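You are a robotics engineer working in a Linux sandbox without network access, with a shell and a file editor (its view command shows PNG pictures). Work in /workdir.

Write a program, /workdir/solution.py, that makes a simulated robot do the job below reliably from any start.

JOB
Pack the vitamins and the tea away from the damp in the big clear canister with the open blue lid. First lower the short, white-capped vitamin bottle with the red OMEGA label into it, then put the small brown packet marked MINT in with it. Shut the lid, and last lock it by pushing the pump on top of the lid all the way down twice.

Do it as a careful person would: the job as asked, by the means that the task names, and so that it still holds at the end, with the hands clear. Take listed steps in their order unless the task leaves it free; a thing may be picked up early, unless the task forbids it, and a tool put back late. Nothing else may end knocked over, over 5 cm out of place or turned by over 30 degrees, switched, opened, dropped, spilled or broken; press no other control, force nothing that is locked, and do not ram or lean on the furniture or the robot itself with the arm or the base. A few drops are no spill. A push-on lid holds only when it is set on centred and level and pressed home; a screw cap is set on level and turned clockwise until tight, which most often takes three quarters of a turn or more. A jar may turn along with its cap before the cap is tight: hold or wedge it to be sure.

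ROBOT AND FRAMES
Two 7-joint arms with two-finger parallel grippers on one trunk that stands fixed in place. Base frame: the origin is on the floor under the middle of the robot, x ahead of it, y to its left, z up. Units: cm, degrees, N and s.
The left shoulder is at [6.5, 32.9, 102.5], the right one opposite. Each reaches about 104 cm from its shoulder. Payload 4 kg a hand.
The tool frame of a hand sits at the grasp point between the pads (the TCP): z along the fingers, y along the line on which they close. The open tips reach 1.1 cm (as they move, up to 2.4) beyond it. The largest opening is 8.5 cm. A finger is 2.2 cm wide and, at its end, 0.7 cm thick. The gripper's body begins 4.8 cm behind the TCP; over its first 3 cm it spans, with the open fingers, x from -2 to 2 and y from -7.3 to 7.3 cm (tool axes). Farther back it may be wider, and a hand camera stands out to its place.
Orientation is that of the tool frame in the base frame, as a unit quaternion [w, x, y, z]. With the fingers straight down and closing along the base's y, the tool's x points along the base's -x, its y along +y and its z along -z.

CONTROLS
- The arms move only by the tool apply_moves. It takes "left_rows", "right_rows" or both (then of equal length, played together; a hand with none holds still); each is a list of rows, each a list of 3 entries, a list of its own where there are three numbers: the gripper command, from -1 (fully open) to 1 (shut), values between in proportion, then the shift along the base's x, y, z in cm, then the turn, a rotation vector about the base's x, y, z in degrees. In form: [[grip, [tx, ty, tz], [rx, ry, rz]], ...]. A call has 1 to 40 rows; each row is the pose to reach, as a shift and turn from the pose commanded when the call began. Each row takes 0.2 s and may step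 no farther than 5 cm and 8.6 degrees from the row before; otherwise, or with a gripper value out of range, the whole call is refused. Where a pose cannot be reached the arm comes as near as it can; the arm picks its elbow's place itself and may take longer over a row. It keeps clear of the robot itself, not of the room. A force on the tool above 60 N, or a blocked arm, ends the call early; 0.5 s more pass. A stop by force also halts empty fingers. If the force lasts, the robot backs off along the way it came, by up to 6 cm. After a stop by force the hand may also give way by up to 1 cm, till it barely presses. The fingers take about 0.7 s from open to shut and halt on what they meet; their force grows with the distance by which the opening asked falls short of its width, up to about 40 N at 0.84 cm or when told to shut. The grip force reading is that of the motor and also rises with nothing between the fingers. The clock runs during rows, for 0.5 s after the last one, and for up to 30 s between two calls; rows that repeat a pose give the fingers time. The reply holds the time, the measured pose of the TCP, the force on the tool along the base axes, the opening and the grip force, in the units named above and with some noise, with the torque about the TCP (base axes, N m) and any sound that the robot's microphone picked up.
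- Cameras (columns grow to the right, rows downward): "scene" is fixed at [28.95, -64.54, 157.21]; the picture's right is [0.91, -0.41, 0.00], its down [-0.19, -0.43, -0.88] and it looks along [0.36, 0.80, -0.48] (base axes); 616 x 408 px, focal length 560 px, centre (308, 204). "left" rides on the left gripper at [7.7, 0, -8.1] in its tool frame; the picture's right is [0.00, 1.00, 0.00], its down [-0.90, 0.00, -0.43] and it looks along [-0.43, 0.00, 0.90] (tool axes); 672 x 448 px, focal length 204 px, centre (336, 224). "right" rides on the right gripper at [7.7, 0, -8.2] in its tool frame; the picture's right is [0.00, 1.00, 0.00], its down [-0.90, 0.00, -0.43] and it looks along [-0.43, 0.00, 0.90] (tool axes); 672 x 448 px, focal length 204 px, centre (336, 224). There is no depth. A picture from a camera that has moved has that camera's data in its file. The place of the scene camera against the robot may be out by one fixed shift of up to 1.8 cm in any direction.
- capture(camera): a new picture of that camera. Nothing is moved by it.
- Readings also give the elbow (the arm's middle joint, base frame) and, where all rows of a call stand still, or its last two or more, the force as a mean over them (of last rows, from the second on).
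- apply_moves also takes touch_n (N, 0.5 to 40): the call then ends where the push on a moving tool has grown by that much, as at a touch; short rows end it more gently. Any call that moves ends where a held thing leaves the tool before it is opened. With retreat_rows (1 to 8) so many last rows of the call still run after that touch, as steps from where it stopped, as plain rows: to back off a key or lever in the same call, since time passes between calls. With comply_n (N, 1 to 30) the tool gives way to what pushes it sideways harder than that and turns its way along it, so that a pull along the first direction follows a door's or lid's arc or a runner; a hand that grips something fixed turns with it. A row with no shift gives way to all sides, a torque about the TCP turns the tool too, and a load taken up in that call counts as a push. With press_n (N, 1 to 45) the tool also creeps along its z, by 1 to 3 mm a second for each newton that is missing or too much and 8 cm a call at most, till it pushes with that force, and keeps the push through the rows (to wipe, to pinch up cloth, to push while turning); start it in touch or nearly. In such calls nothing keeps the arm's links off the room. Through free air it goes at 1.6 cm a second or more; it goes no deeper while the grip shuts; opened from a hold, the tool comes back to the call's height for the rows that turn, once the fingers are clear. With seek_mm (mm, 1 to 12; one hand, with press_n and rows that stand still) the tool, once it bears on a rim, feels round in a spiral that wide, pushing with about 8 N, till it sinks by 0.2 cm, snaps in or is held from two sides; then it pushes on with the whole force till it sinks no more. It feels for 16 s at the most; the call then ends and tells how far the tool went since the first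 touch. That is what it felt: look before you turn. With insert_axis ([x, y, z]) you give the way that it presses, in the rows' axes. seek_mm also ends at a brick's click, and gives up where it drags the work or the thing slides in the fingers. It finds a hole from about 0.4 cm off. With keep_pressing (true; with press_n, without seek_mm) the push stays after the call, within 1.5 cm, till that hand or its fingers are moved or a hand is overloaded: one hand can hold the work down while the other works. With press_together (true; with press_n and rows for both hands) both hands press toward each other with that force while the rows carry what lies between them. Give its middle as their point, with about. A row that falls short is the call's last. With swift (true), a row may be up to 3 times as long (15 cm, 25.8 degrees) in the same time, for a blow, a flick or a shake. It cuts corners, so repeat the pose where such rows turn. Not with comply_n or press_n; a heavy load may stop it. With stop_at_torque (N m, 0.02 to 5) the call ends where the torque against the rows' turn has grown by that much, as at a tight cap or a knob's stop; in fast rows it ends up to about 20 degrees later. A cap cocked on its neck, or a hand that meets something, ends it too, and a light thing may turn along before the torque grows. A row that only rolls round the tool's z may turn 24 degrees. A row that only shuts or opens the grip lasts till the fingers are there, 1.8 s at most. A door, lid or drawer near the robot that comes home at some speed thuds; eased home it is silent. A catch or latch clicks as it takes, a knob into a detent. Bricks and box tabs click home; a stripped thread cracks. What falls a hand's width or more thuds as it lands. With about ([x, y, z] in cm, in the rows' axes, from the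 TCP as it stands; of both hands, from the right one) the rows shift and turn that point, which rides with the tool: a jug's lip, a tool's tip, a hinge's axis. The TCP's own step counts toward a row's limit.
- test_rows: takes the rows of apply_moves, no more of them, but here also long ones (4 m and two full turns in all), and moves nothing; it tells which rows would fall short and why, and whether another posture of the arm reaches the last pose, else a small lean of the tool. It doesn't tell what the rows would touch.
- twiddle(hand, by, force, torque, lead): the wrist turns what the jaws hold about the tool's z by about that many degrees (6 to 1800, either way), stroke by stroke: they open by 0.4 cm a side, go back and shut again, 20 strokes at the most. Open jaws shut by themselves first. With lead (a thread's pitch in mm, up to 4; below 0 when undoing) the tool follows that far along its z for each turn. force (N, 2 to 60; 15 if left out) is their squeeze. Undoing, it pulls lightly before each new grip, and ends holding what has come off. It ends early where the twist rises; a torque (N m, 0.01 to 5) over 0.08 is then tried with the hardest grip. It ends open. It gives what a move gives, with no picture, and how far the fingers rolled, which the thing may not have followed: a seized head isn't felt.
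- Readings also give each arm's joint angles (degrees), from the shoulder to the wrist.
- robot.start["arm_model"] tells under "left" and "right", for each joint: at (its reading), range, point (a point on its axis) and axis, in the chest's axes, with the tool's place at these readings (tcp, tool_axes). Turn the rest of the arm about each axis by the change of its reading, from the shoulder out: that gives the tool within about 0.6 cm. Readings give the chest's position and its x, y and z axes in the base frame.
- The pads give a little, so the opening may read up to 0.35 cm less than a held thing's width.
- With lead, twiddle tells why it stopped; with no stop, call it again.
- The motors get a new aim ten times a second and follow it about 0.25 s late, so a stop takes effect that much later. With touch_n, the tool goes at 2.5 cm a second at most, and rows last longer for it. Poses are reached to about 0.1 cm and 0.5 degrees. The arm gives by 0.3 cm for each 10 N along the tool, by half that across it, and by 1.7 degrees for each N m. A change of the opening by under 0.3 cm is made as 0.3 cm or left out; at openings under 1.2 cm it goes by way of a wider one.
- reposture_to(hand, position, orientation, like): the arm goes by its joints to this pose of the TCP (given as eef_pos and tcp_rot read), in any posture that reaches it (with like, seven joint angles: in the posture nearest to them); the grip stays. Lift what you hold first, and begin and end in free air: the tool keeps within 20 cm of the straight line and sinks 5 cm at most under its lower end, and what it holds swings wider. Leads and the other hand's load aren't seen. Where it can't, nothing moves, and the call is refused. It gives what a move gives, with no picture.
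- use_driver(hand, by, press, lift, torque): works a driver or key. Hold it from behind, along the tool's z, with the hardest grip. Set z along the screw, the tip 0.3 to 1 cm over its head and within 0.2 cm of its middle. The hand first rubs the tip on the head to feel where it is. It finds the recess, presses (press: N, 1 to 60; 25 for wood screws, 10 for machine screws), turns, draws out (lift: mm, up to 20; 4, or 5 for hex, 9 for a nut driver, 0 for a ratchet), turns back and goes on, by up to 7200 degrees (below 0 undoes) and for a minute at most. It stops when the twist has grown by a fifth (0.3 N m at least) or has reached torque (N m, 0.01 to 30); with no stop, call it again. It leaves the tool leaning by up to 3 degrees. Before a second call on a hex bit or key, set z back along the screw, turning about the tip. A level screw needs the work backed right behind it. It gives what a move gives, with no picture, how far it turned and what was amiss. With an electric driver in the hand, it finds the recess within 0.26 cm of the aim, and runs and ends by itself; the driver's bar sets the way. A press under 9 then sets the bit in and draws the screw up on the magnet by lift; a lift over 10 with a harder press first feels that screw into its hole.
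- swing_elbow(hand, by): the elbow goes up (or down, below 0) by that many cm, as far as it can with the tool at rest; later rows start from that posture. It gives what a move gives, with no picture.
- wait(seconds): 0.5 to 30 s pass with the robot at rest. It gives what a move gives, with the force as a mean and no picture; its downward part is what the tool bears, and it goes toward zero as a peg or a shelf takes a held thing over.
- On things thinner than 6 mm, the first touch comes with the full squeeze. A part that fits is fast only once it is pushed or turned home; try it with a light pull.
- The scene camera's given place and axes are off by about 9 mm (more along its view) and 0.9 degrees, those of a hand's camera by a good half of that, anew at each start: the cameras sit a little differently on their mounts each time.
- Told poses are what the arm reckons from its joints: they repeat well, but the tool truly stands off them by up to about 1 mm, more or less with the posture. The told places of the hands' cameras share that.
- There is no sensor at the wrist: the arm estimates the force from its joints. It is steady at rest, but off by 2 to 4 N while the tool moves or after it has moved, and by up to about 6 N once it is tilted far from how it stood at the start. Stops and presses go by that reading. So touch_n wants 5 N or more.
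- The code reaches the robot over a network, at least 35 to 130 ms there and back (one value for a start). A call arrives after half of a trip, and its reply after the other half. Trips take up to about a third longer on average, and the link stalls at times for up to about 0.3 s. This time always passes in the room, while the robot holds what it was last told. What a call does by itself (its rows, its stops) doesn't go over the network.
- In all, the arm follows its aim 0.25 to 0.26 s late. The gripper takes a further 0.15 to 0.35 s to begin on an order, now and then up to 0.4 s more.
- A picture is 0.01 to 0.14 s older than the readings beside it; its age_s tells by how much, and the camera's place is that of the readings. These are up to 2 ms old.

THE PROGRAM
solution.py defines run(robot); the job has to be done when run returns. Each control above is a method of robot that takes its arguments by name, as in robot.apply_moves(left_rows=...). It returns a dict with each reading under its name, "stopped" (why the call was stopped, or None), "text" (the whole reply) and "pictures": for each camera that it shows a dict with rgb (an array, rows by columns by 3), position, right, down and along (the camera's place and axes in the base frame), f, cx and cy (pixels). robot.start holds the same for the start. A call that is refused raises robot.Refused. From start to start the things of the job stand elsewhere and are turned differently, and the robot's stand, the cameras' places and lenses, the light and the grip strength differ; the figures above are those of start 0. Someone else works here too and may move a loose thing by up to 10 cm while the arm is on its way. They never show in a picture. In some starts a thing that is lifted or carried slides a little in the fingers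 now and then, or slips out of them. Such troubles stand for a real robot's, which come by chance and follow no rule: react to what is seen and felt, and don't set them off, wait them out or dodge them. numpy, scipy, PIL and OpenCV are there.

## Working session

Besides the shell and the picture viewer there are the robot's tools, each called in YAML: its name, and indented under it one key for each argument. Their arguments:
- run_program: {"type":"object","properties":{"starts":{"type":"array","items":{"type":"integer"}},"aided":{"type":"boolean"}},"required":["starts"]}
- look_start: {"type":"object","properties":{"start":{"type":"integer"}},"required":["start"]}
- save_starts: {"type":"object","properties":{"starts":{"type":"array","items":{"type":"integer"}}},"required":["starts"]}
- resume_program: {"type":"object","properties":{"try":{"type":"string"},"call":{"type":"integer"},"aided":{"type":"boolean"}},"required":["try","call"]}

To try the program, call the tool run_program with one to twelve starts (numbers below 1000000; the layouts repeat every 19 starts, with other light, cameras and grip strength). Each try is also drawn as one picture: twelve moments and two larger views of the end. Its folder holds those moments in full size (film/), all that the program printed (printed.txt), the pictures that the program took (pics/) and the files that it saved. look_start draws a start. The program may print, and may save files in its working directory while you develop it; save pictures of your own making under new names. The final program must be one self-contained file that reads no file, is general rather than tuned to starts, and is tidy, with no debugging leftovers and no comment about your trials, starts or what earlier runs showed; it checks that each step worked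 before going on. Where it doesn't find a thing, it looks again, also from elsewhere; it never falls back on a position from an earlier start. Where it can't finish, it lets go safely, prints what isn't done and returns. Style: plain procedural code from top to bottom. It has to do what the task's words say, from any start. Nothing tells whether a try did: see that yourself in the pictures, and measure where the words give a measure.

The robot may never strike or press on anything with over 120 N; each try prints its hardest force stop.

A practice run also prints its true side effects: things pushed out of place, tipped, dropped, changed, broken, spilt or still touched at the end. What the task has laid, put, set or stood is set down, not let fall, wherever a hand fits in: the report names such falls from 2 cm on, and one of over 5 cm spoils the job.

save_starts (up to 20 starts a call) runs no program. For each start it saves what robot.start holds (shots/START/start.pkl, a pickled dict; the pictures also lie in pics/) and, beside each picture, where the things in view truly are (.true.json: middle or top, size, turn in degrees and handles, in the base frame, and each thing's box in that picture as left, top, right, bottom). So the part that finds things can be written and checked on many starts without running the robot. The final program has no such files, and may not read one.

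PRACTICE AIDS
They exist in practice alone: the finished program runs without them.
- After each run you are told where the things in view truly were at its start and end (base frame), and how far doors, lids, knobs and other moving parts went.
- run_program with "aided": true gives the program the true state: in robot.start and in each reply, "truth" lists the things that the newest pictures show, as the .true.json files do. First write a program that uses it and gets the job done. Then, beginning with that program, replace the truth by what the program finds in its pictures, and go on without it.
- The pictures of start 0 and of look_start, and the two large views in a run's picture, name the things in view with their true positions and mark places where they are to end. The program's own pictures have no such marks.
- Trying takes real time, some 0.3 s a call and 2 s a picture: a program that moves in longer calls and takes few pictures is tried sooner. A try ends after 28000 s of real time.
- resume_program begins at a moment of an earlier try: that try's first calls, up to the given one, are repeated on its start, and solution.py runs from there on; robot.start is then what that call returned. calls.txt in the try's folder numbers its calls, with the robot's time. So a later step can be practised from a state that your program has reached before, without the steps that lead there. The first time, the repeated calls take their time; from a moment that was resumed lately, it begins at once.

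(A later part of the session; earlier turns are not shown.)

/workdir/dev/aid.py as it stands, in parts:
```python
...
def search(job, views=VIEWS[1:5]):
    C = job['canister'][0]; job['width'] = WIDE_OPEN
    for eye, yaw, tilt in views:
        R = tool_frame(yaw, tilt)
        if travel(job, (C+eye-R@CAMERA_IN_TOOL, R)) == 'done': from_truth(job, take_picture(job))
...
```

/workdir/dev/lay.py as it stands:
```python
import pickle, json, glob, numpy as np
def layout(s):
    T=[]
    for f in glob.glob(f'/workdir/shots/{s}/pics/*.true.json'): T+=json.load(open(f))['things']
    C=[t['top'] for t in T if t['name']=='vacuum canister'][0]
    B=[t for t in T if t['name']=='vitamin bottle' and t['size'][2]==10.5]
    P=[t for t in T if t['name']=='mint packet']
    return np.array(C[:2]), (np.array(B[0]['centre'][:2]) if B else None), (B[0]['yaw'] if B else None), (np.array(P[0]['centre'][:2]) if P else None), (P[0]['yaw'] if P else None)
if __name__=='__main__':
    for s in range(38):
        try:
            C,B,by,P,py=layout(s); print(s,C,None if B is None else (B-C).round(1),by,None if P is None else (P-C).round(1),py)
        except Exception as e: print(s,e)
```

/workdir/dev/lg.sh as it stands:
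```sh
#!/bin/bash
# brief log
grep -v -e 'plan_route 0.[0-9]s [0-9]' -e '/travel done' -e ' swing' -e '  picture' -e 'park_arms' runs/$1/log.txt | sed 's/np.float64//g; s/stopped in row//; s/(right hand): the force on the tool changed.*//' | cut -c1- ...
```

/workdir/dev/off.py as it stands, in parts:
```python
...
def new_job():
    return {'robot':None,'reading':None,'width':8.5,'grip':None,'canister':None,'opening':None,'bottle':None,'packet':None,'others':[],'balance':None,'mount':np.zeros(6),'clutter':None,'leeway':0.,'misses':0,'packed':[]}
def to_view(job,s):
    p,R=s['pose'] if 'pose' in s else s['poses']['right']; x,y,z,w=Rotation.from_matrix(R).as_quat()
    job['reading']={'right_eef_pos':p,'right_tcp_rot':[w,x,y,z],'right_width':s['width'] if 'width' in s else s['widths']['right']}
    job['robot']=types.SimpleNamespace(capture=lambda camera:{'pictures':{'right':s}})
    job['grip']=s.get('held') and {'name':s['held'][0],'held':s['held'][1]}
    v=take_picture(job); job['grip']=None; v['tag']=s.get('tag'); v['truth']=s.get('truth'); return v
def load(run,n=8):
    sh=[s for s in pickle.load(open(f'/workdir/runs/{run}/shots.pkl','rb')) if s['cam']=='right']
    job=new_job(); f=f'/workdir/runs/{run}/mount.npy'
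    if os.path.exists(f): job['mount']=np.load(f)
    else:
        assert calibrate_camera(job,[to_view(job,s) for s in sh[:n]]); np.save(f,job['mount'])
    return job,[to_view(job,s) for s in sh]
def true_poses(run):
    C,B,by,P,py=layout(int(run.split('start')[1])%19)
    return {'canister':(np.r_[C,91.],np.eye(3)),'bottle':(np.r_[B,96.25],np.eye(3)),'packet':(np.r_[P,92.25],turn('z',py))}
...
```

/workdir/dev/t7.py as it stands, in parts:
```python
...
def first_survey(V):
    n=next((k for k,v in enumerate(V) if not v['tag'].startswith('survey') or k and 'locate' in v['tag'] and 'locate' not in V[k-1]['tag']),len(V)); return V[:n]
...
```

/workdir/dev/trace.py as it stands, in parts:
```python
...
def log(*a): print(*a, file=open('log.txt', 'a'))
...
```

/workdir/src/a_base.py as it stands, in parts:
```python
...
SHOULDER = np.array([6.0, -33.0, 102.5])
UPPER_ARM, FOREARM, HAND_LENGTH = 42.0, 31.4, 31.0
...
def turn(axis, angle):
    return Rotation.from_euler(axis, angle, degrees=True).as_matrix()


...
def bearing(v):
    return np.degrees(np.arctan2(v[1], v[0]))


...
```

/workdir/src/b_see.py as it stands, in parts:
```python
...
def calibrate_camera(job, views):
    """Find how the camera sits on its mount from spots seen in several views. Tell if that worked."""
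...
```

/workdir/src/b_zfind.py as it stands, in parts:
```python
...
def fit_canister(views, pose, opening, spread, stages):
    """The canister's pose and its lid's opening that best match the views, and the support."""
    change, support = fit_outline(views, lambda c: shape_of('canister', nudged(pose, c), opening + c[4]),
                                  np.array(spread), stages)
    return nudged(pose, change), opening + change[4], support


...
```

View /workdir/runs/014_start85/film.png

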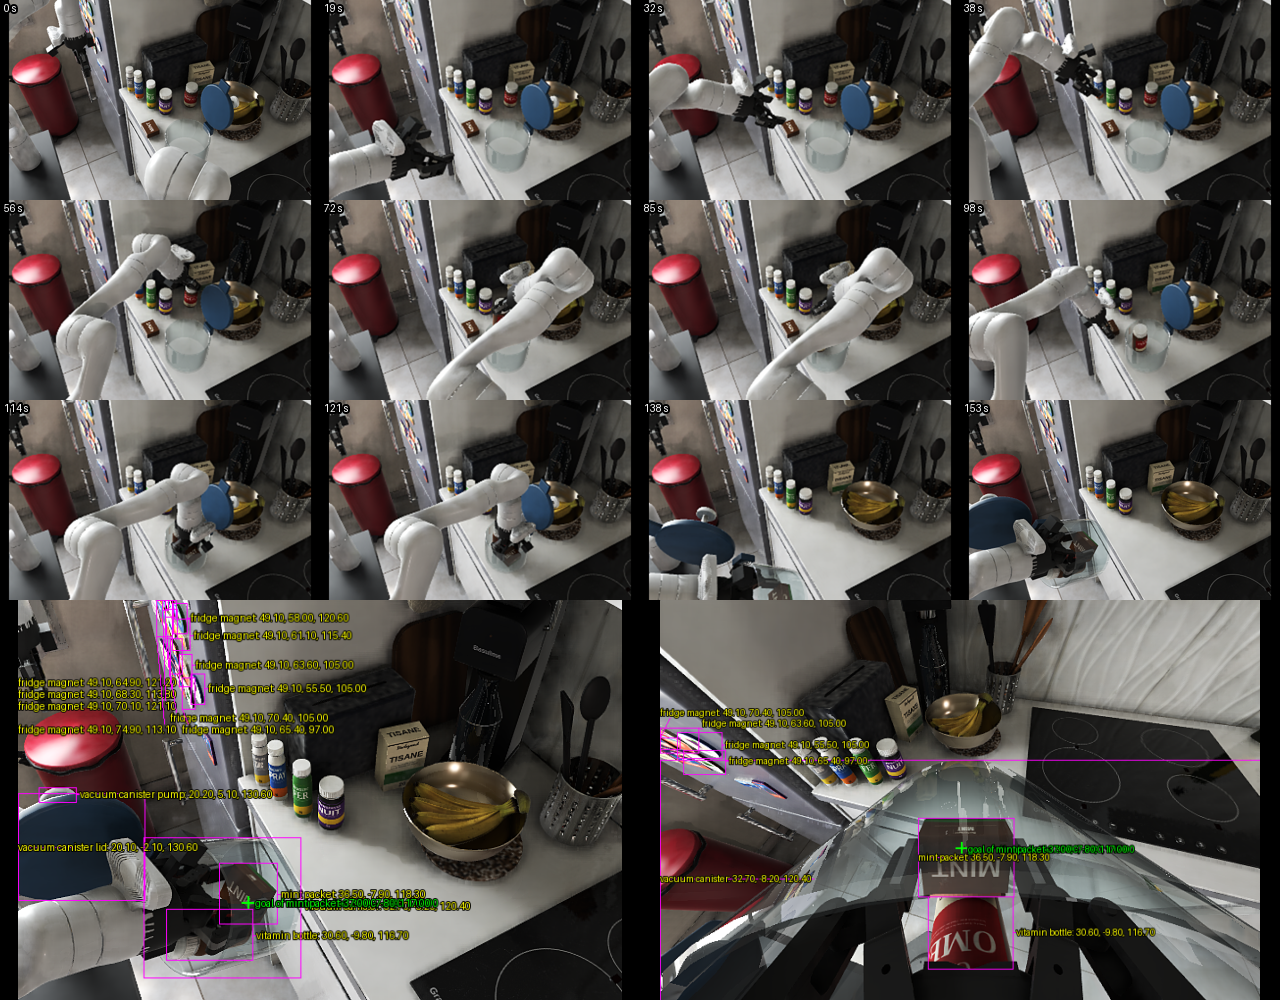

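```bash
cd /workdir; for s in 80 78 82; do grep -E 'travel|swing |park' runs/014_start$s/log.txt | sed -E 's/ err .* q / q /; s/\[.right hand out.*/OUT/' | cut -c1-130 | head -17; echo; done; sed -n 1,60p dev/kin.py
```

```text
   4.8 park_arms done 5 [ 29.93 -30.01 117.96] y180 t0 q [ 93 -26  49  92  20 105 138]   
  15.7 locate_canister/travel done 11 [ 35.08  -8.2  120.25] y16 t60 q [ -6 -34 -41 119   3  31 -28]   
    swing [-17.8, -31.31, 137.19] [-3.31, -43.39, 142.2] [ 46 -19 -22 120  53  49 -79] 3.5s [-0.01 -0.02 -0.03]
  21.0 locate_canister/travel done 6 [ 38.05 -13.86 115.98] y30 t50 q [ 64 -27  16 124  34  37 -36]   
  23.2 locate_canister/travel done 7 [ 43.23 -16.82 112.94] y10 t35 q [ 62 -11  23 110  26  51 -40]   
  26.5 locate_canister/travel done 12 [ 50.38 -13.1  112.91] y70 t35 q [127 -34  88  92  14  60  36]   
    swing [20.61, -50.4, 137.91] [14.33, -37.7, 143.51] [141 -14 128  92 -22  63  68] 2.6s [-0.09  0.02  0.01]
  31.1 locate_canister/travel done 6 [ 47.21  -2.53 115.21] y50 t30 q [167  -8 132  89  -3  57  18]   
  34.3 locate_canister/travel short 11 [ 40.81  -0.73 115.96] y5 t47 q [176 -13  96 102  62  74 -91]  OUT
  35.1 locate_canister/travel short 6 [ 40.92  -0.71 116.02] y5 t47 q [175 -13  96 101  62  74 -91]  OUT
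  37.2 survey/travel short 11 [ 41.1   -0.62 116.09] y5 t47 q [176 -14  95 101  62  75 -91]  OUT
  38.1 survey/travel short 12 [ 42.22  -0.13 116.14] y5 t46 q [175 -20  90 100  67  79 -92]  OUT
    swing [19.51, -32.91, 142.4] [16.8, -32.58, 143.2] [175 -16  95 100  63  75 -90] 1.1s [-0.01 -0.02 -0.02]
  42.9 survey/travel short 15 [ 65.2    3.92 116.28] y55 t35 q [176 -49  95  52  52  75   2]  OUT
    swing [37.5, -34.21, 130.3] [37.19, -34.2, 130.7] [176 -49  97  52  50  74   3] 1.0s [-0.02 -0.02  0.02]
  45.3 survey/travel short 12 [ 57.9    5.75 115.93] y43 t33 q [175 -42  95  68  56  72 -24]  OUT
    swing [33.72, -34.09, 134.09] [33.81, -34.1, 134.1] [175 -42  95  68  56  72 -24] 1.0s [ 0.05 -0.03  0.01]

   5.2 park_arms done 5 [ 29.97 -30.05 118.04] y180 t0 q [ 93 -26  49  92  20 105 138]   
  15.9 locate_canister/travel done 11 [ 35.06  -8.25 120.21] y15 t60 q [ -6 -34 -42 119   3  31 -30]   
    swing [-17.9, -31.1, 137.11] [-3.52, -43.18, 142.2] [ 45 -19 -22 120  53  49 -80] 3.3s [ 0.01 -0.01 -0.02]
  21.0 locate_canister/travel done 6 [ 42.95  -8.33 115.02] y30 t50 q [ 68 -15  23 120  35  29 -38]   
  23.0 locate_canister/travel done 7 [ 48.09 -11.34 112.05] y10 t35 q [ 67  -1  30 104  21  47 -37]   
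  26.3 locate_canister/travel done 12 [ 55.27  -7.54 112.1 ] y70 t35 q [ 22  18  14  81 -38  67  72]   
  28.2 locate_canister/travel done 6 [ 52.06   2.92 114.25] y50 t30 q [ 55  17  30  78 -22  60  29]   
  31.2 locate_canister/travel done 12 [ 45.11   4.94 115.06] y0 t50 q [109  20  57  92  31  51 -72]   
  33.1 locate_canister/travel done 6 [ 49.52  14.07 115.9 ] y-15 t42 q [ 83  42  47  46   8  82 -64]   
    swing [10.3, -4.81, 133.4] [13.4, -7.31, 135.0] [ 75  39  25  46  24  84 -72] 3.4s [ 0.04 -0.04  0.05]
  38.5 survey/travel done 7 [ 60.18  17.96 114.78] y10 t35 q [ 55  45  12  30  13  78 -38]   
  40.3 survey/travel done 6 [ 68.22  15.67 114.87] y30 t35 q [ 41  48   2  24   5  73 -10]   
  42.7 survey/travel done 9 [ 48.81  13.74 114.82] y10 t35 q [ 67  27  14  63  20  66 -51]   
  44.6 survey/travel done 6 [ 57.09  11.14 114.86] y30 t35 q [ 46  26   3  63   8  56 -16]   
  46.6 survey/travel done 7 [ 58.52   2.78 115.78] y55 t35 q [ 20  23 -11  68 -12  58  29]   
  54.2 pick_up/travel done 12 [ 70.08  15.6  105.89] y20 t35 q [ 44  50   8  37   6  61 -22]   
  68.5 lower_in/travel done 29 [ 58.92   0.5  113.72] y99 t35 q [  7  42 -26  41 -16  90  73]   

   5.3 park_arms done 5 [ 30.   -30.   118.03] y180 t0 q [ 93 -26  49  92  20 105 138]   
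  16.0 locate_canister/travel done 11 [ 35.07  -8.23 120.34] y15 t60 q [ -6 -34 -41 119   3  31 -29]   
    swing [-17.79, -31.39, 137.09] [-4.2, -43.0, 142.1] [ 42 -20 -24 120  52  48 -78] 3.1s [ 0.02  0.03 -0.08]
  21.0 locate_canister/travel done 6 [ 42.9  -13.7  115.67] y30 t50 q [ 64 -21  25 121  29  30 -25]   
  23.1 locate_canister/travel done 7 [ 48.15 -16.58 112.78] y10 t35 q [ 62  -6  31 106  20  46 -30]   
  26.4 locate_canister/travel done 12 [ 55.19 -12.91 112.72] y70 t35 q [ 30  18  36  83 -46  76  83]   
  28.3 locate_canister/travel done 6 [ 52.1   -2.23 114.97] y50 t30 q [ 58  14  41  81 -27  63  37]   
  31.2 locate_canister/travel done 11 [ 45.01  -0.35 115.64] y0 t50 q [128  27  94 100   8  42 -48]   
    swing [-5.19, -16.91, 139.69] [3.68, -25.19, 143.8] [112  10  57 100  42  52 -77] 2.4s [ 0.02  0.   -0.01]
  35.3 locate_canister/travel done 6 [ 49.51   8.8  116.6 ] y-15 t42 q [ 86  35  48  59  12  76 -64]   
    swing [8.39, -8.7, 136.8] [11.7, -11.61, 138.2] [ 77  31  27  58  26  79 -72] 3.4s [ 0.01 -0.03  0.05]
  40.6 survey/travel done 7 [ 59.61  19.05 115.07] y10 t35 q [ 57  46  14  27  12  79 -39]   
  42.5 survey/travel done 6 [ 66.13  15.52 114.98] y30 t35 q [ 42  44   4  31   4  70 -11]   
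  44.5 survey/travel done 7 [ 69.15   8.39 116.03] y54 t35 q [ 24  44 -11  30  -7  74  25]   
  47.2 survey/travel done 10 [ 45.66   9.51 114.99] y10 t35 q [ 67  19  10  74  25  64 -54]   
  49.0 survey/travel done 6 [ 53.88   7.05 115.02] y30 t35 q [ 46  19   3  75   8  52 -16]   
  51.1 survey/travel done 7 [ 55.32  -1.51 116.11] y55 t35 q [ 17  16  -8  77 -18  58  36]   

import numpy as np, pickle
from scipy.spatial.transform import Rotation as Rot
def fk(m, q, chest):
    R = np.eye(3); t = np.zeros(3); pts = []; axs = []
    for a, p, ax, qi in zip(m['at'], m['point'], m['axis'], q):
        p = np.array(p); ax = np.array(ax)/np.linalg.norm(ax)
        pts.append(R@p + t + chest); axs.append(R@ax)
        Ri = Rot.from_rotvec(ax*np.radians(qi-a)).as_matrix()
        t = t + R@(p - Ri@p); R = R@Ri
    return R@np.array(m['tcp']) + t + chest, R@np.array(m['tool_axes']).T, np.array(pts), np.array(axs)
if __name__ == '__main__':
    np.set_printoptions(precision=2, suppress=True)
    for s in (0,1,9):
        d = pickle.load(open(f'shots/{s}/start.pkl', 'rb'))
        for h in ('left','right'):
            for q in ([0]*7,[0,0,0,90,0,90,0],[20,10,0,90,0,60,0],[0,10,0,90,0,60,30]):
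                p,R,pts,axs = fk(d['arm_model'][h], q, np.array(d['chest position']))
                print(s,h,q,p,R[:,0],R[:,2])
                if not any(q) and s==0: print(pts, axs)
```

```bash
cd /workdir; python3 dev/kin.py | grep -A14 '^0 right \[0, 0, 0, 0' | head -20; cat > dev/t10.py <<'E'
from off import *
import re
def fk(q):
    R=np.eye(3); p=SHOULDER.copy()
    for axis,a,L in zip('zyzyzyz',q,(0,UPPER_ARM,0,FOREARM,0,HAND_LENGTH,0)):
        R=R@turn(axis,a); p=p+L*R[:,2]
    return p,R
for l in open('/workdir/runs/014_start82/log.txt'):
    m=re.search(r'done \d+ \[(.*?)\] y(\S+) t(\S+) .* q \[(.*?)\]',l)
    if m and 'travel' in l:
        p=np.array(m[1].split(),float); q=np.array(m[4].split(),float); P,R=fk(q)
        print(q,P-p,m[2],m[3],'%.0f %.0f'%(bearing(R[:,0]),np.degrees(np.arccos(-R[2,2]))))
E
cd dev; python3 t10.py | head -12; python3 -c "
import pickle; d=pickle.load(open('/workdir/shots/0/start.pkl','rb')); print(d['arm_model']['right']['range'])"
```

```text
0 right [0, 0, 0, 0, 0, 0, 0] [  5.99 -32.86 206.94] [-1. -0. -0.] [-0.  0.  1.]
[[  6.01 -32.99  89.64]
 [  6.01 -33.52 102.48]
 [  6.01 -34.16 123.52]
 [  6.01 -33.53 144.55]
 [  6.01 -32.88 165.4 ]
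 [  6.01 -32.87 175.99]
 [  6.   -32.86 192.73]] [[ 0.  0.  1.]
 [ 0.  1.  0.]
 [ 0.  0. -1.]
 [ 0.  1.  0.]
 [-0.  0. -1.]
 [-0.  1. -0.]
 [ 0. -0. -1.]]
0 right [0, 0, 0, 90, 0, 90, 0] [ 37.46 -32.86 113.6 ] [ 1. -0.  0.] [ 0.  0. -1.]
[ -6. -34. -41. 119.   3.  31. -29.] [ -4.73 -55.04   0.56] 15 60 154 60
[ 64. -21.  25. 121.  29.  30. -25.] [-44.76  21.51  -0.  ] 30 50 -83 51
[ 62.  -6.  31. 106.  20.  46. -30.] [-52.57  27.39   0.58] 10 35 -66 36
[ 30.  18.  36.  83. -46.  76.  83.] [-7.68 11.6   0.29] 70 35 170 35
[ 58.  14.  41.  81. -27.  63.  37.] [-38.87  23.31   0.71] 50 30 -114 31
[128.  27.  94. 100.   8.  42. -48.] [-78.14 -63.33   0.73] 0 50 77 51
[ 86.  35.  48.  59.  12.  76. -64.] [-80.58   4.79   0.11] -15 42 6 42
[ 57.  46.  14.  27.  12.  79. -39.] [-28.01  17.94   1.08] 10 35 -76 36
[ 42.  44.   4.  31.   4.  70. -11.] [-6.37  6.98  0.71] 30 35 -125 36
[ 24.  44. -11.  30.  -7.  74.  25.] [ 10.01 -22.24   0.32] 54 35 173 36
[ 67.  19.  10.  74.  25.  64. -54.] [-37.02  15.71   0.56] 10 35 -57 36
[ 46.  19.   3.  75.   8.  52. -16.] [-9.25  8.99 -0.38] 30 35 -118 35
[[-175.0, 175.0], [-126.0, 126.0], [-175.0, 175.0], [2.0, 145.0], [-175.0, 175.0], [-117.0, 117.0], [-175.0, 175.0]]
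```

```bash
cd /workdir/dev; sed -i "s/zip('zyzyzyz',q,/zip('zyzyzyz',q*np.array([1,1,-1,1,-1,1,-1]),/; s/    return p,R/    return p,R@np.diag([-1,-1,1])/" t10.py; python3 t10.py | head -8
```

```text
[ -6. -34. -41. 119.   3.  31. -29.] [ 1.03 -0.22  0.56] 15 60 14 60
[ 64. -21.  25. 121.  29.  30. -25.] [ 0.1  -0.37 -0.  ] 30 50 31 51
[ 62.  -6.  31. 106.  20.  46. -30.] [-0.   -0.56  0.58] 10 35 10 36
[ 30.  18.  36.  83. -46.  76.  83.] [-0.99  0.02  0.29] 70 35 70 35
[ 58.  14.  41.  81. -27.  63.  37.] [-0.66 -0.57  0.71] 50 30 50 31
[128.  27.  94. 100.   8.  42. -48.] [ 0.22 -2.11  0.73] 0 50 -1 51
[ 86.  35.  48.  59.  12.  76. -64.] [-0.32 -0.82  0.11] -15 42 -14 42
[ 57.  46.  14.  27.  12.  79. -39.] [-0.08 -0.2   1.08] 10 35 10 36
```

```bash
cd /workdir; grep -H 'heard' runs/014*/log.txt | sed -E 's/ err .*\[.heard/ heard/' | cut -c1-150; grep -h -B1 'canister_still_there.*False' runs/014*/log.txt | sed 's/np.float64//g' | cut -c1-150; for s in 76 77 78 79 81 82 83 84 85; do echo $s $(grep -m1 '    survey ' runs/014_start$s/log.txt | sed 's/np.float64//g' | cut -c1-175); grep -h -A1 -E 'lower_in/set_fingers' runs/014_start$s/log.txt | sed -E 's/ q \[.*//' | sed -n 4p;  grep -h "still_there.*packet" runs/014_start$s/log.txt | tail -1; done; grep -c LOAD runs/014*/log.txt | tr '\n' ' '
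```

```text
runs/014_start82/log.txt: 177.4 shut_lid/swing_lid done 62 [ 49.95  -9.69 102.62] y-20 t90 heard: thud'] 
    fit_canister 0.0s (([59.91, -7.82, 91.08], 1, 1.0), (100.2), array([0.78]))
    canister_still_there 0.0s False
76 survey 11.1s [([64.58, -2.97, 90.93], 0, 1.0), ([76.77, 20.94, 96.18], -1, 1.0), ([65.39, 10.07, 92.1], 162, 1.0), (99.6), array([-0.15, -0.16, 0.31, -0. , -0.12, -0.1 ]
 121.6 lower_in/set_fingers done 3 [64.82 -4.63 96.74] y-79 t6 err 0.02 F [-1.5, 3.2, 1.4] w 5.57 0.0
    still_there 0.0s ('packet', True, ([65.08, -5.41, 94.16], 100, 0.83))
77 survey 7.1s [([64.53, -7.91, 90.81], 0, 1.0), ([78.77, 12.26, 96.08], -3, 1.0), ([63.44, 5.07, 92.05], 73, 1.0), (99.7), array([-0.63, 0.21, -0.72, 0.21, 0.07, -0.14])]
 118.1 lower_in/set_fingers done 3 [64.7  -9.2  95.85] y-80 t6 err 0.02 F [0.2, 1.1, 1.5] w 6.52 0.0
    still_there 0.0s ('packet', False, ([64.8, -9.83, 93.75], 10, 0.83))
78 survey 7.0s [([59.55, -3.13, 90.92], 0, 1.0), ([73.81, 17.0, 96.13], -7, 1.0), ([59.49, 10.02, 92.12], 171, 1.0), (99.9), array([-0.41, -0.15, -0.53, 0.23, 0.42, -0.3 ])
 111.8 lower_in/set_fingers done 3 [59.93 -4.79 96.67] y-78 t6 err 0.01 F [0.7, 0.2, 1.3] w 5.54 0.2
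    still_there 0.0s ('packet', True, ([60.0, -5.65, 94.08], 105, 0.83))
79 survey 7.0s [([59.44, -3.21, 91.08], 0, 1.0), ([73.73, 16.88, 96.31], -12, 1.0), ([61.12, 9.74, 92.27], 77, 1.0), (99.6), array([ 0.49, -0.03, -0.33, 0.43, -0.33, 0.33])
 115.1 lower_in/set_fingers done 3 [59.82 -4.94 96.74] y100 t5 err 0.03 F [-1.1, -1.9, -0.8] w 6.36 0.2
    still_there 0.0s ('packet', False, ([59.83, -5.13, 94.29], -170, 0.45))
81 survey 7.5s [([64.47, -2.83, 91.08], 0, 1.0), ([78.7, 17.35, 96.38], 0, 1.0), ([58.41, 14.32, 92.29], -6, 1.0), (99.5), array([-0.24, 0.02, 0.4 , -0.49, -0.38, -0.36])]
 112.9 lower_in/set_fingers done 3 [64.7  -4.06 96.25] y-79 t6 err 0.06 F [-1.1, -1.4, 0.1] w 5.56 0.2
    still_there 0.0s ('packet', True, ([64.82, -5.19, 93.89], -75, 0.91))
82 survey 8.0s [([59.72, -8.17, 91.12], 0, 1.0), ([71.7, 16.8, 96.36], 8, 1.0), ([56.31, 5.87, 92.31], 90, 1.0), (99.7), array([-0.22, -0.07, -0.13, 0.16, -0.02, -0.26])]
 116.4 lower_in/set_fingers done 3 [59.82 -9.48 95.65] y-82 t6 err 0.07 F [-2.6, -0.2, -1.2] w 6.51 0.0
    still_there 0.0s ('packet', True, ([60.18, -9.98, 93.77], 7, 0.91))
83 survey 7.8s [([59.59, -7.81, 90.87], 0, 1.0), ([73.85, 12.32, 96.13], 1, 1.0), ([58.31, 4.69, 92.02], 142, 1.0), (99.7), array([-0.07, -0.54, -0.1 , -0.13, 0.57, -0.43])]
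 122.0 lower_in/set_fingers done 3 [59.69 -9.13 96.64] y-87 t6 err 0.03 F [-0.1, -1.3, 0.8] w 5.54 0.1
    still_there 0.0s ('packet', True, ([59.7, -10.05, 94.11], 96, 0.83))
84 survey 7.4s [([59.56, -8.01, 90.73], 1, 1.0), ([73.73, 12.25, 96.01], -8, 1.0), ([60.2, 5.1, 92.05], 157, 1.0), (99.7), array([ 0.55, 0.21, 0.12, 0.17, 0.17, -0.33])]
 121.0 lower_in/set_fingers done 3 [59.79 -9.67 96.44] y-82 t6 err 0.07 F [-0.1, -2.2, 1.2] w 5.54 0.1
    still_there 0.0s ('packet', True, ([59.84, -10.56, 93.95], 102, 0.83))
85 survey 7.2s [([59.65, -3.09, 91.11], 0, 1.0), ([73.91, 17.11, 96.32], -1, 1.0), ([53.13, 12.13, 92.24], 89, 1.0), (99.7), array([-0.31, -0.93, -0.14, -0.71, -0.2 , 0.21])
 120.5 lower_in/set_fingers done 3 [59.82 -4.42 94.96] y-80 t6 err 0.07 F [-2.8, -1.5, -0.9] w 6.05 0.1
    still_there 0.0s ('packet', False, ([60.01, -5.41, 93.39], 10, 0.97))
runs/014_start76/log.txt:0 runs/014_start77/log.txt:0 runs/014_start78/log.txt:0 runs/014_start79/log.txt:2 runs/014_start80/log.txt:0 runs/014_start81/log.txt:0 runs/014_start82/log.txt:0 runs/014_start83/log.txt:1 runs/014_start84/log.txt:0 runs/014_start85/log.txt:0 
```

```bash
cd /workdir; dev/lg.sh 014_start79 135 | grep -v fit_canister | sed -n '/choose_grip/,/swing_lid/p' | sed -E 's/ q \[.*//' | head -40;  dev/lg.sh 014_start83 135 | grep -B3 -A6 LOAD | sed -E 's/ q \[.*//'
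cd dev; cat > t11.py <<'E'
from off import *
from t7 import first_survey
R=[]
for run in sys.argv[1:]:
    sh=pickle.load(open(f'/workdir/runs/{run}/shots.pkl','rb')); T=true_poses(run); out=[]
    for n in (7,13):
        job=new_job(); V=first_survey([to_view(job,s) for s in sh[:13]]); t=time.time(); calibrate_camera(job,V[:n]); t=time.time()-t
        p,o,s=fit_canister(V[:n],T['canister'],100,(3,3,3,10,3),[('blue',1),('colour',.4),('colour',.2)])
        out.append(p[0]-T['canister'][0]); print(run,n,'%.1fs'%t,job['mount'],out[-1],end=' | ')
    print(); R.append(out)
print(np.mean(R,0),np.std(R,0))
E
python3 t11.py 014_start{76,77,78,79,81,82,83,84,85}
```

```text
    choose_grip 0.1s ('bottle', 'y20 t35', 35, 'room 0.33')
    still_there 0.0s ('bottle', True, ([73.71, 16.96, 96.3], -21, 1.0))
  57.6 pick_up done 5 [ 70.02  15.63 106.07] y20 t35 err 0.05 F [-1.7, -1.5, 1.8] w 6.05 0.1
  61.0 pick_up done 14 [ 73.56  16.91 100.77] y20 t35 err 0.08 F [-2.0, 0.1, 0.9] w 6.05 0.1
  62.6 pick_up/set_fingers done 3 [ 73.51  16.92 100.88] y20 t35 err 0.12 F [-2.1, 0.8, 2.4] w 4.55 38.4
  63.9 pick_up done 4 [ 73.51  16.87 102.26] y20 t35 err 0.13 F [-1.4, -1.3, 0.9] w 4.55 37.8
    pick_up 0.3s True
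    LOAD MOVED [-2.38  0.    3.8 ] [-2.4   0.    4.54] [-0.    4.94  0.  ]
    canister_still_there 0.0s True
  71.6 lower_in done 2 [ 58.76   0.65 114.41] y100 t30 err 0.05 F [0.7, 2.8, 0.3] w 4.55 38.0
  77.7 lower_in done 28 [ 58.85   0.64 101.53] y100 t30 err 0.38 F [-1.7, 0.8, 4.9] w 4.55 37.9
  79.7 lower_in/set_fingers done 3 [ 58.85   0.64 101.53] y100 t30 err 0.00 F [-1.1, 1.5, 0.9] w 5.24 0.0
  83.5 lower_in done 16 [ 58.73   0.65 114.07] y100 t30 err 0.39 F [-1.8, 1.8, -0.1] w 5.24 0.0
    lower_in 0.3s True
    still_there 0.0s ('bottle', True, ([58.82, 0.19, 96.4], 67, 1.0))
    choose_grip 0.2s ('packet', 'y-13 t50', (0, 50, -1, 0), 'room 0.31')
    still_there 0.0s ('packet', True, ([61.04, 9.8, 92.29], 77, 1.0))
  91.8 pick_up done 5 [54.38 11.34 97.76] y-13 t50 err 0.04 F [-3.7, -2.9, 2.2] w 7.24 0.1
  95.4 pick_up done 15 [59.32 10.18 93.57] y-13 t50 err 0.06 F [-2.8, -3.2, 0.8] w 7.24 0.0
  97.2 pick_up/set_fingers done 3 [59.28 10.23 93.62] y-12 t50 err 0.08 F [-2.7, -1.8, 2.9] w 5.87 38.0
  98.5 pick_up done 4 [59.3  10.15 95.07] y-12 t50 err 0.10 F [-4.2, -1.9, -0.1] w 5.87 37.4
    pick_up 0.3s True
    LOAD MOVED [0.2  0.   2.22] [0.04 0.   2.44] [ 0.   -7.46  0.  ]
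    canister_still_there 0.0s True
 107.5 lower_in done 2 [ 59.73  -4.92 109.31] y100 t7 err 0.03 F [-1.3, -1.6, -0.4] w 5.87 37.5
 113.5 lower_in done 27 [59.8  -4.94 96.72] y100 t6 err 0.09 F [-0.9, -2.1, -0.5] w 5.87 37.7
 115.1 lower_in/set_fingers done 3 [59.82 -4.94 96.74] y100 t5 err 0.03 F [-1.1, -1.9, -0.8] w 6.36 0.2
 118.8 lower_in done 16 [ 59.72  -4.93 109.36] y100 t8 err 0.08 F [0.7, -0.3, 0.5] w 6.56 0.0
    lower_in 0.5s True
    still_there 0.0s ('packet', False, ([59.83, -5.13, 94.29], -170, 0.45))
    area_inside 0.0s 10.47608273032658
    canister_still_there 0.0s True
 131.3 shut_lid/swing_lid done 17 [ 70.04  -4.79 120.6 ] y161 t90 err 0.05 F [-4.0, 5.5, 1.1] w 3.04 0.0
  69.1 pick_up/set_fingers done 3 [ 73.8   12.31 100.58] y0 t35 err 0.03 F [-3.4, -2.7, 0.5] w 4.85 34.2
  70.5 pick_up done 4 [ 73.77  12.3  102.09] y0 t35 err 0.03 F [-2.2, -2.4, -1.4] w 4.85 34.6
    pick_up 0.2s True
    LOAD MOVED [-2.38  0.    3.8 ] [-3.02  0.    3.69] [-0.   -4.99 -0.  ]
    fit_canister 0.0s (([59.5, -7.97, 90.87], 0, 1.0), (99.8), array([0.98]))
    canister_still_there 0.0s True
  79.0 lower_in done 3 [ 59.57  -4.24 113.85] y91 t40 err 0.08 F [-0.8, 0.8, -4.0] w 4.85 34.8
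  85.4 lower_in touch 28 [ 59.49  -4.01 101.07] y90 t40 err 0.51 F [-0.2, 0.2, -2.2] w 4.85 35.1
  87.2 lower_in/set_fingers done 3 [ 59.49  -4.01 101.07] y90 t40 err 0.00 F [-0.4, 0.1, -2.1] w 5.51 0.1
  91.1 lower_in done 16 [ 59.57  -4.13 113.91] y90 t40 err 0.04 F [-1.1, 1.0, -3.0] w 5.51 0.1
014_start76 7 1.1s [-0.15 -0.16  0.31 -0.   -0.12 -0.1 ] [ 0.08  0.03 -0.07] | 014_start76 13 2.3s [-0.27 -0.08  0.19  0.08 -0.04 -0.02] [0.03 0.09 0.01] | 
014_start77 7 0.8s [-0.63  0.21 -0.72  0.21  0.07 -0.14] [ 0.02  0.09 -0.19] | 014_start77 13 1.6s [-0.62  0.23 -0.89  0.24  0.01 -0.2 ] [-0.01  0.1  -0.04] | 
014_start78 7 0.7s [-0.41 -0.15 -0.53  0.23  0.42 -0.3 ] [ 0.05 -0.13 -0.08] | 014_start78 13 1.2s [-0.4  -0.14 -0.56  0.21  0.41 -0.35] [ 0.03 -0.16 -0.07] | 
014_start79 7 0.6s [ 0.49 -0.03 -0.33  0.43 -0.33  0.33] [-0.06 -0.21  0.08] | 014_start79 13 1.3s [ 0.46 -0.06 -0.28  0.32 -0.24  0.19] [-0.04 -0.22 -0.01] | 
014_start81 7 1.0s [-0.24  0.02  0.4  -0.49 -0.38 -0.36] [-0.03  0.17  0.08] | 014_start81 13 2.1s [-0.24  0.03  0.37 -0.48 -0.39 -0.36] [-0.05  0.18  0.11] | 
014_start82 7 0.6s [-0.22 -0.07 -0.13  0.16 -0.02 -0.26] [ 0.22 -0.17  0.12] | 014_start82 13 1.3s [-0.26 -0.1  -0.14  0.06  0.02 -0.23] [ 0.22 -0.14  0.09] | 
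014_start83 7 1.3s [-0.07 -0.54 -0.1  -0.13  0.57 -0.43] [ 0.09  0.19 -0.13] | 014_start83 13 2.9s [ 0.   -0.5  -0.31 -0.01  0.44 -0.42] [0.1  0.19 0.05] | 
014_start84 7 0.6s [ 0.55  0.21  0.12  0.17  0.17 -0.33] [ 0.06 -0.01 -0.27] | 014_start84 13 1.3s [ 0.5   0.26  0.12  0.23  0.24 -0.26] [ 0.01 -0.01 -0.25] | 
014_start85 7 0.8s [-0.31 -0.93 -0.14 -0.71 -0.2   0.21] [ 0.15 -0.08  0.11] | 014_start85 13 1.8s [-0.3  -0.92 -0.12 -0.69 -0.23  0.25] [ 0.16 -0.06  0.09] | 
[[ 0.06 -0.01 -0.04]
 [ 0.05 -0.   -0.  ]] [[0.08 0.14 0.13]
 [0.09 0.14 0.1 ]]
```

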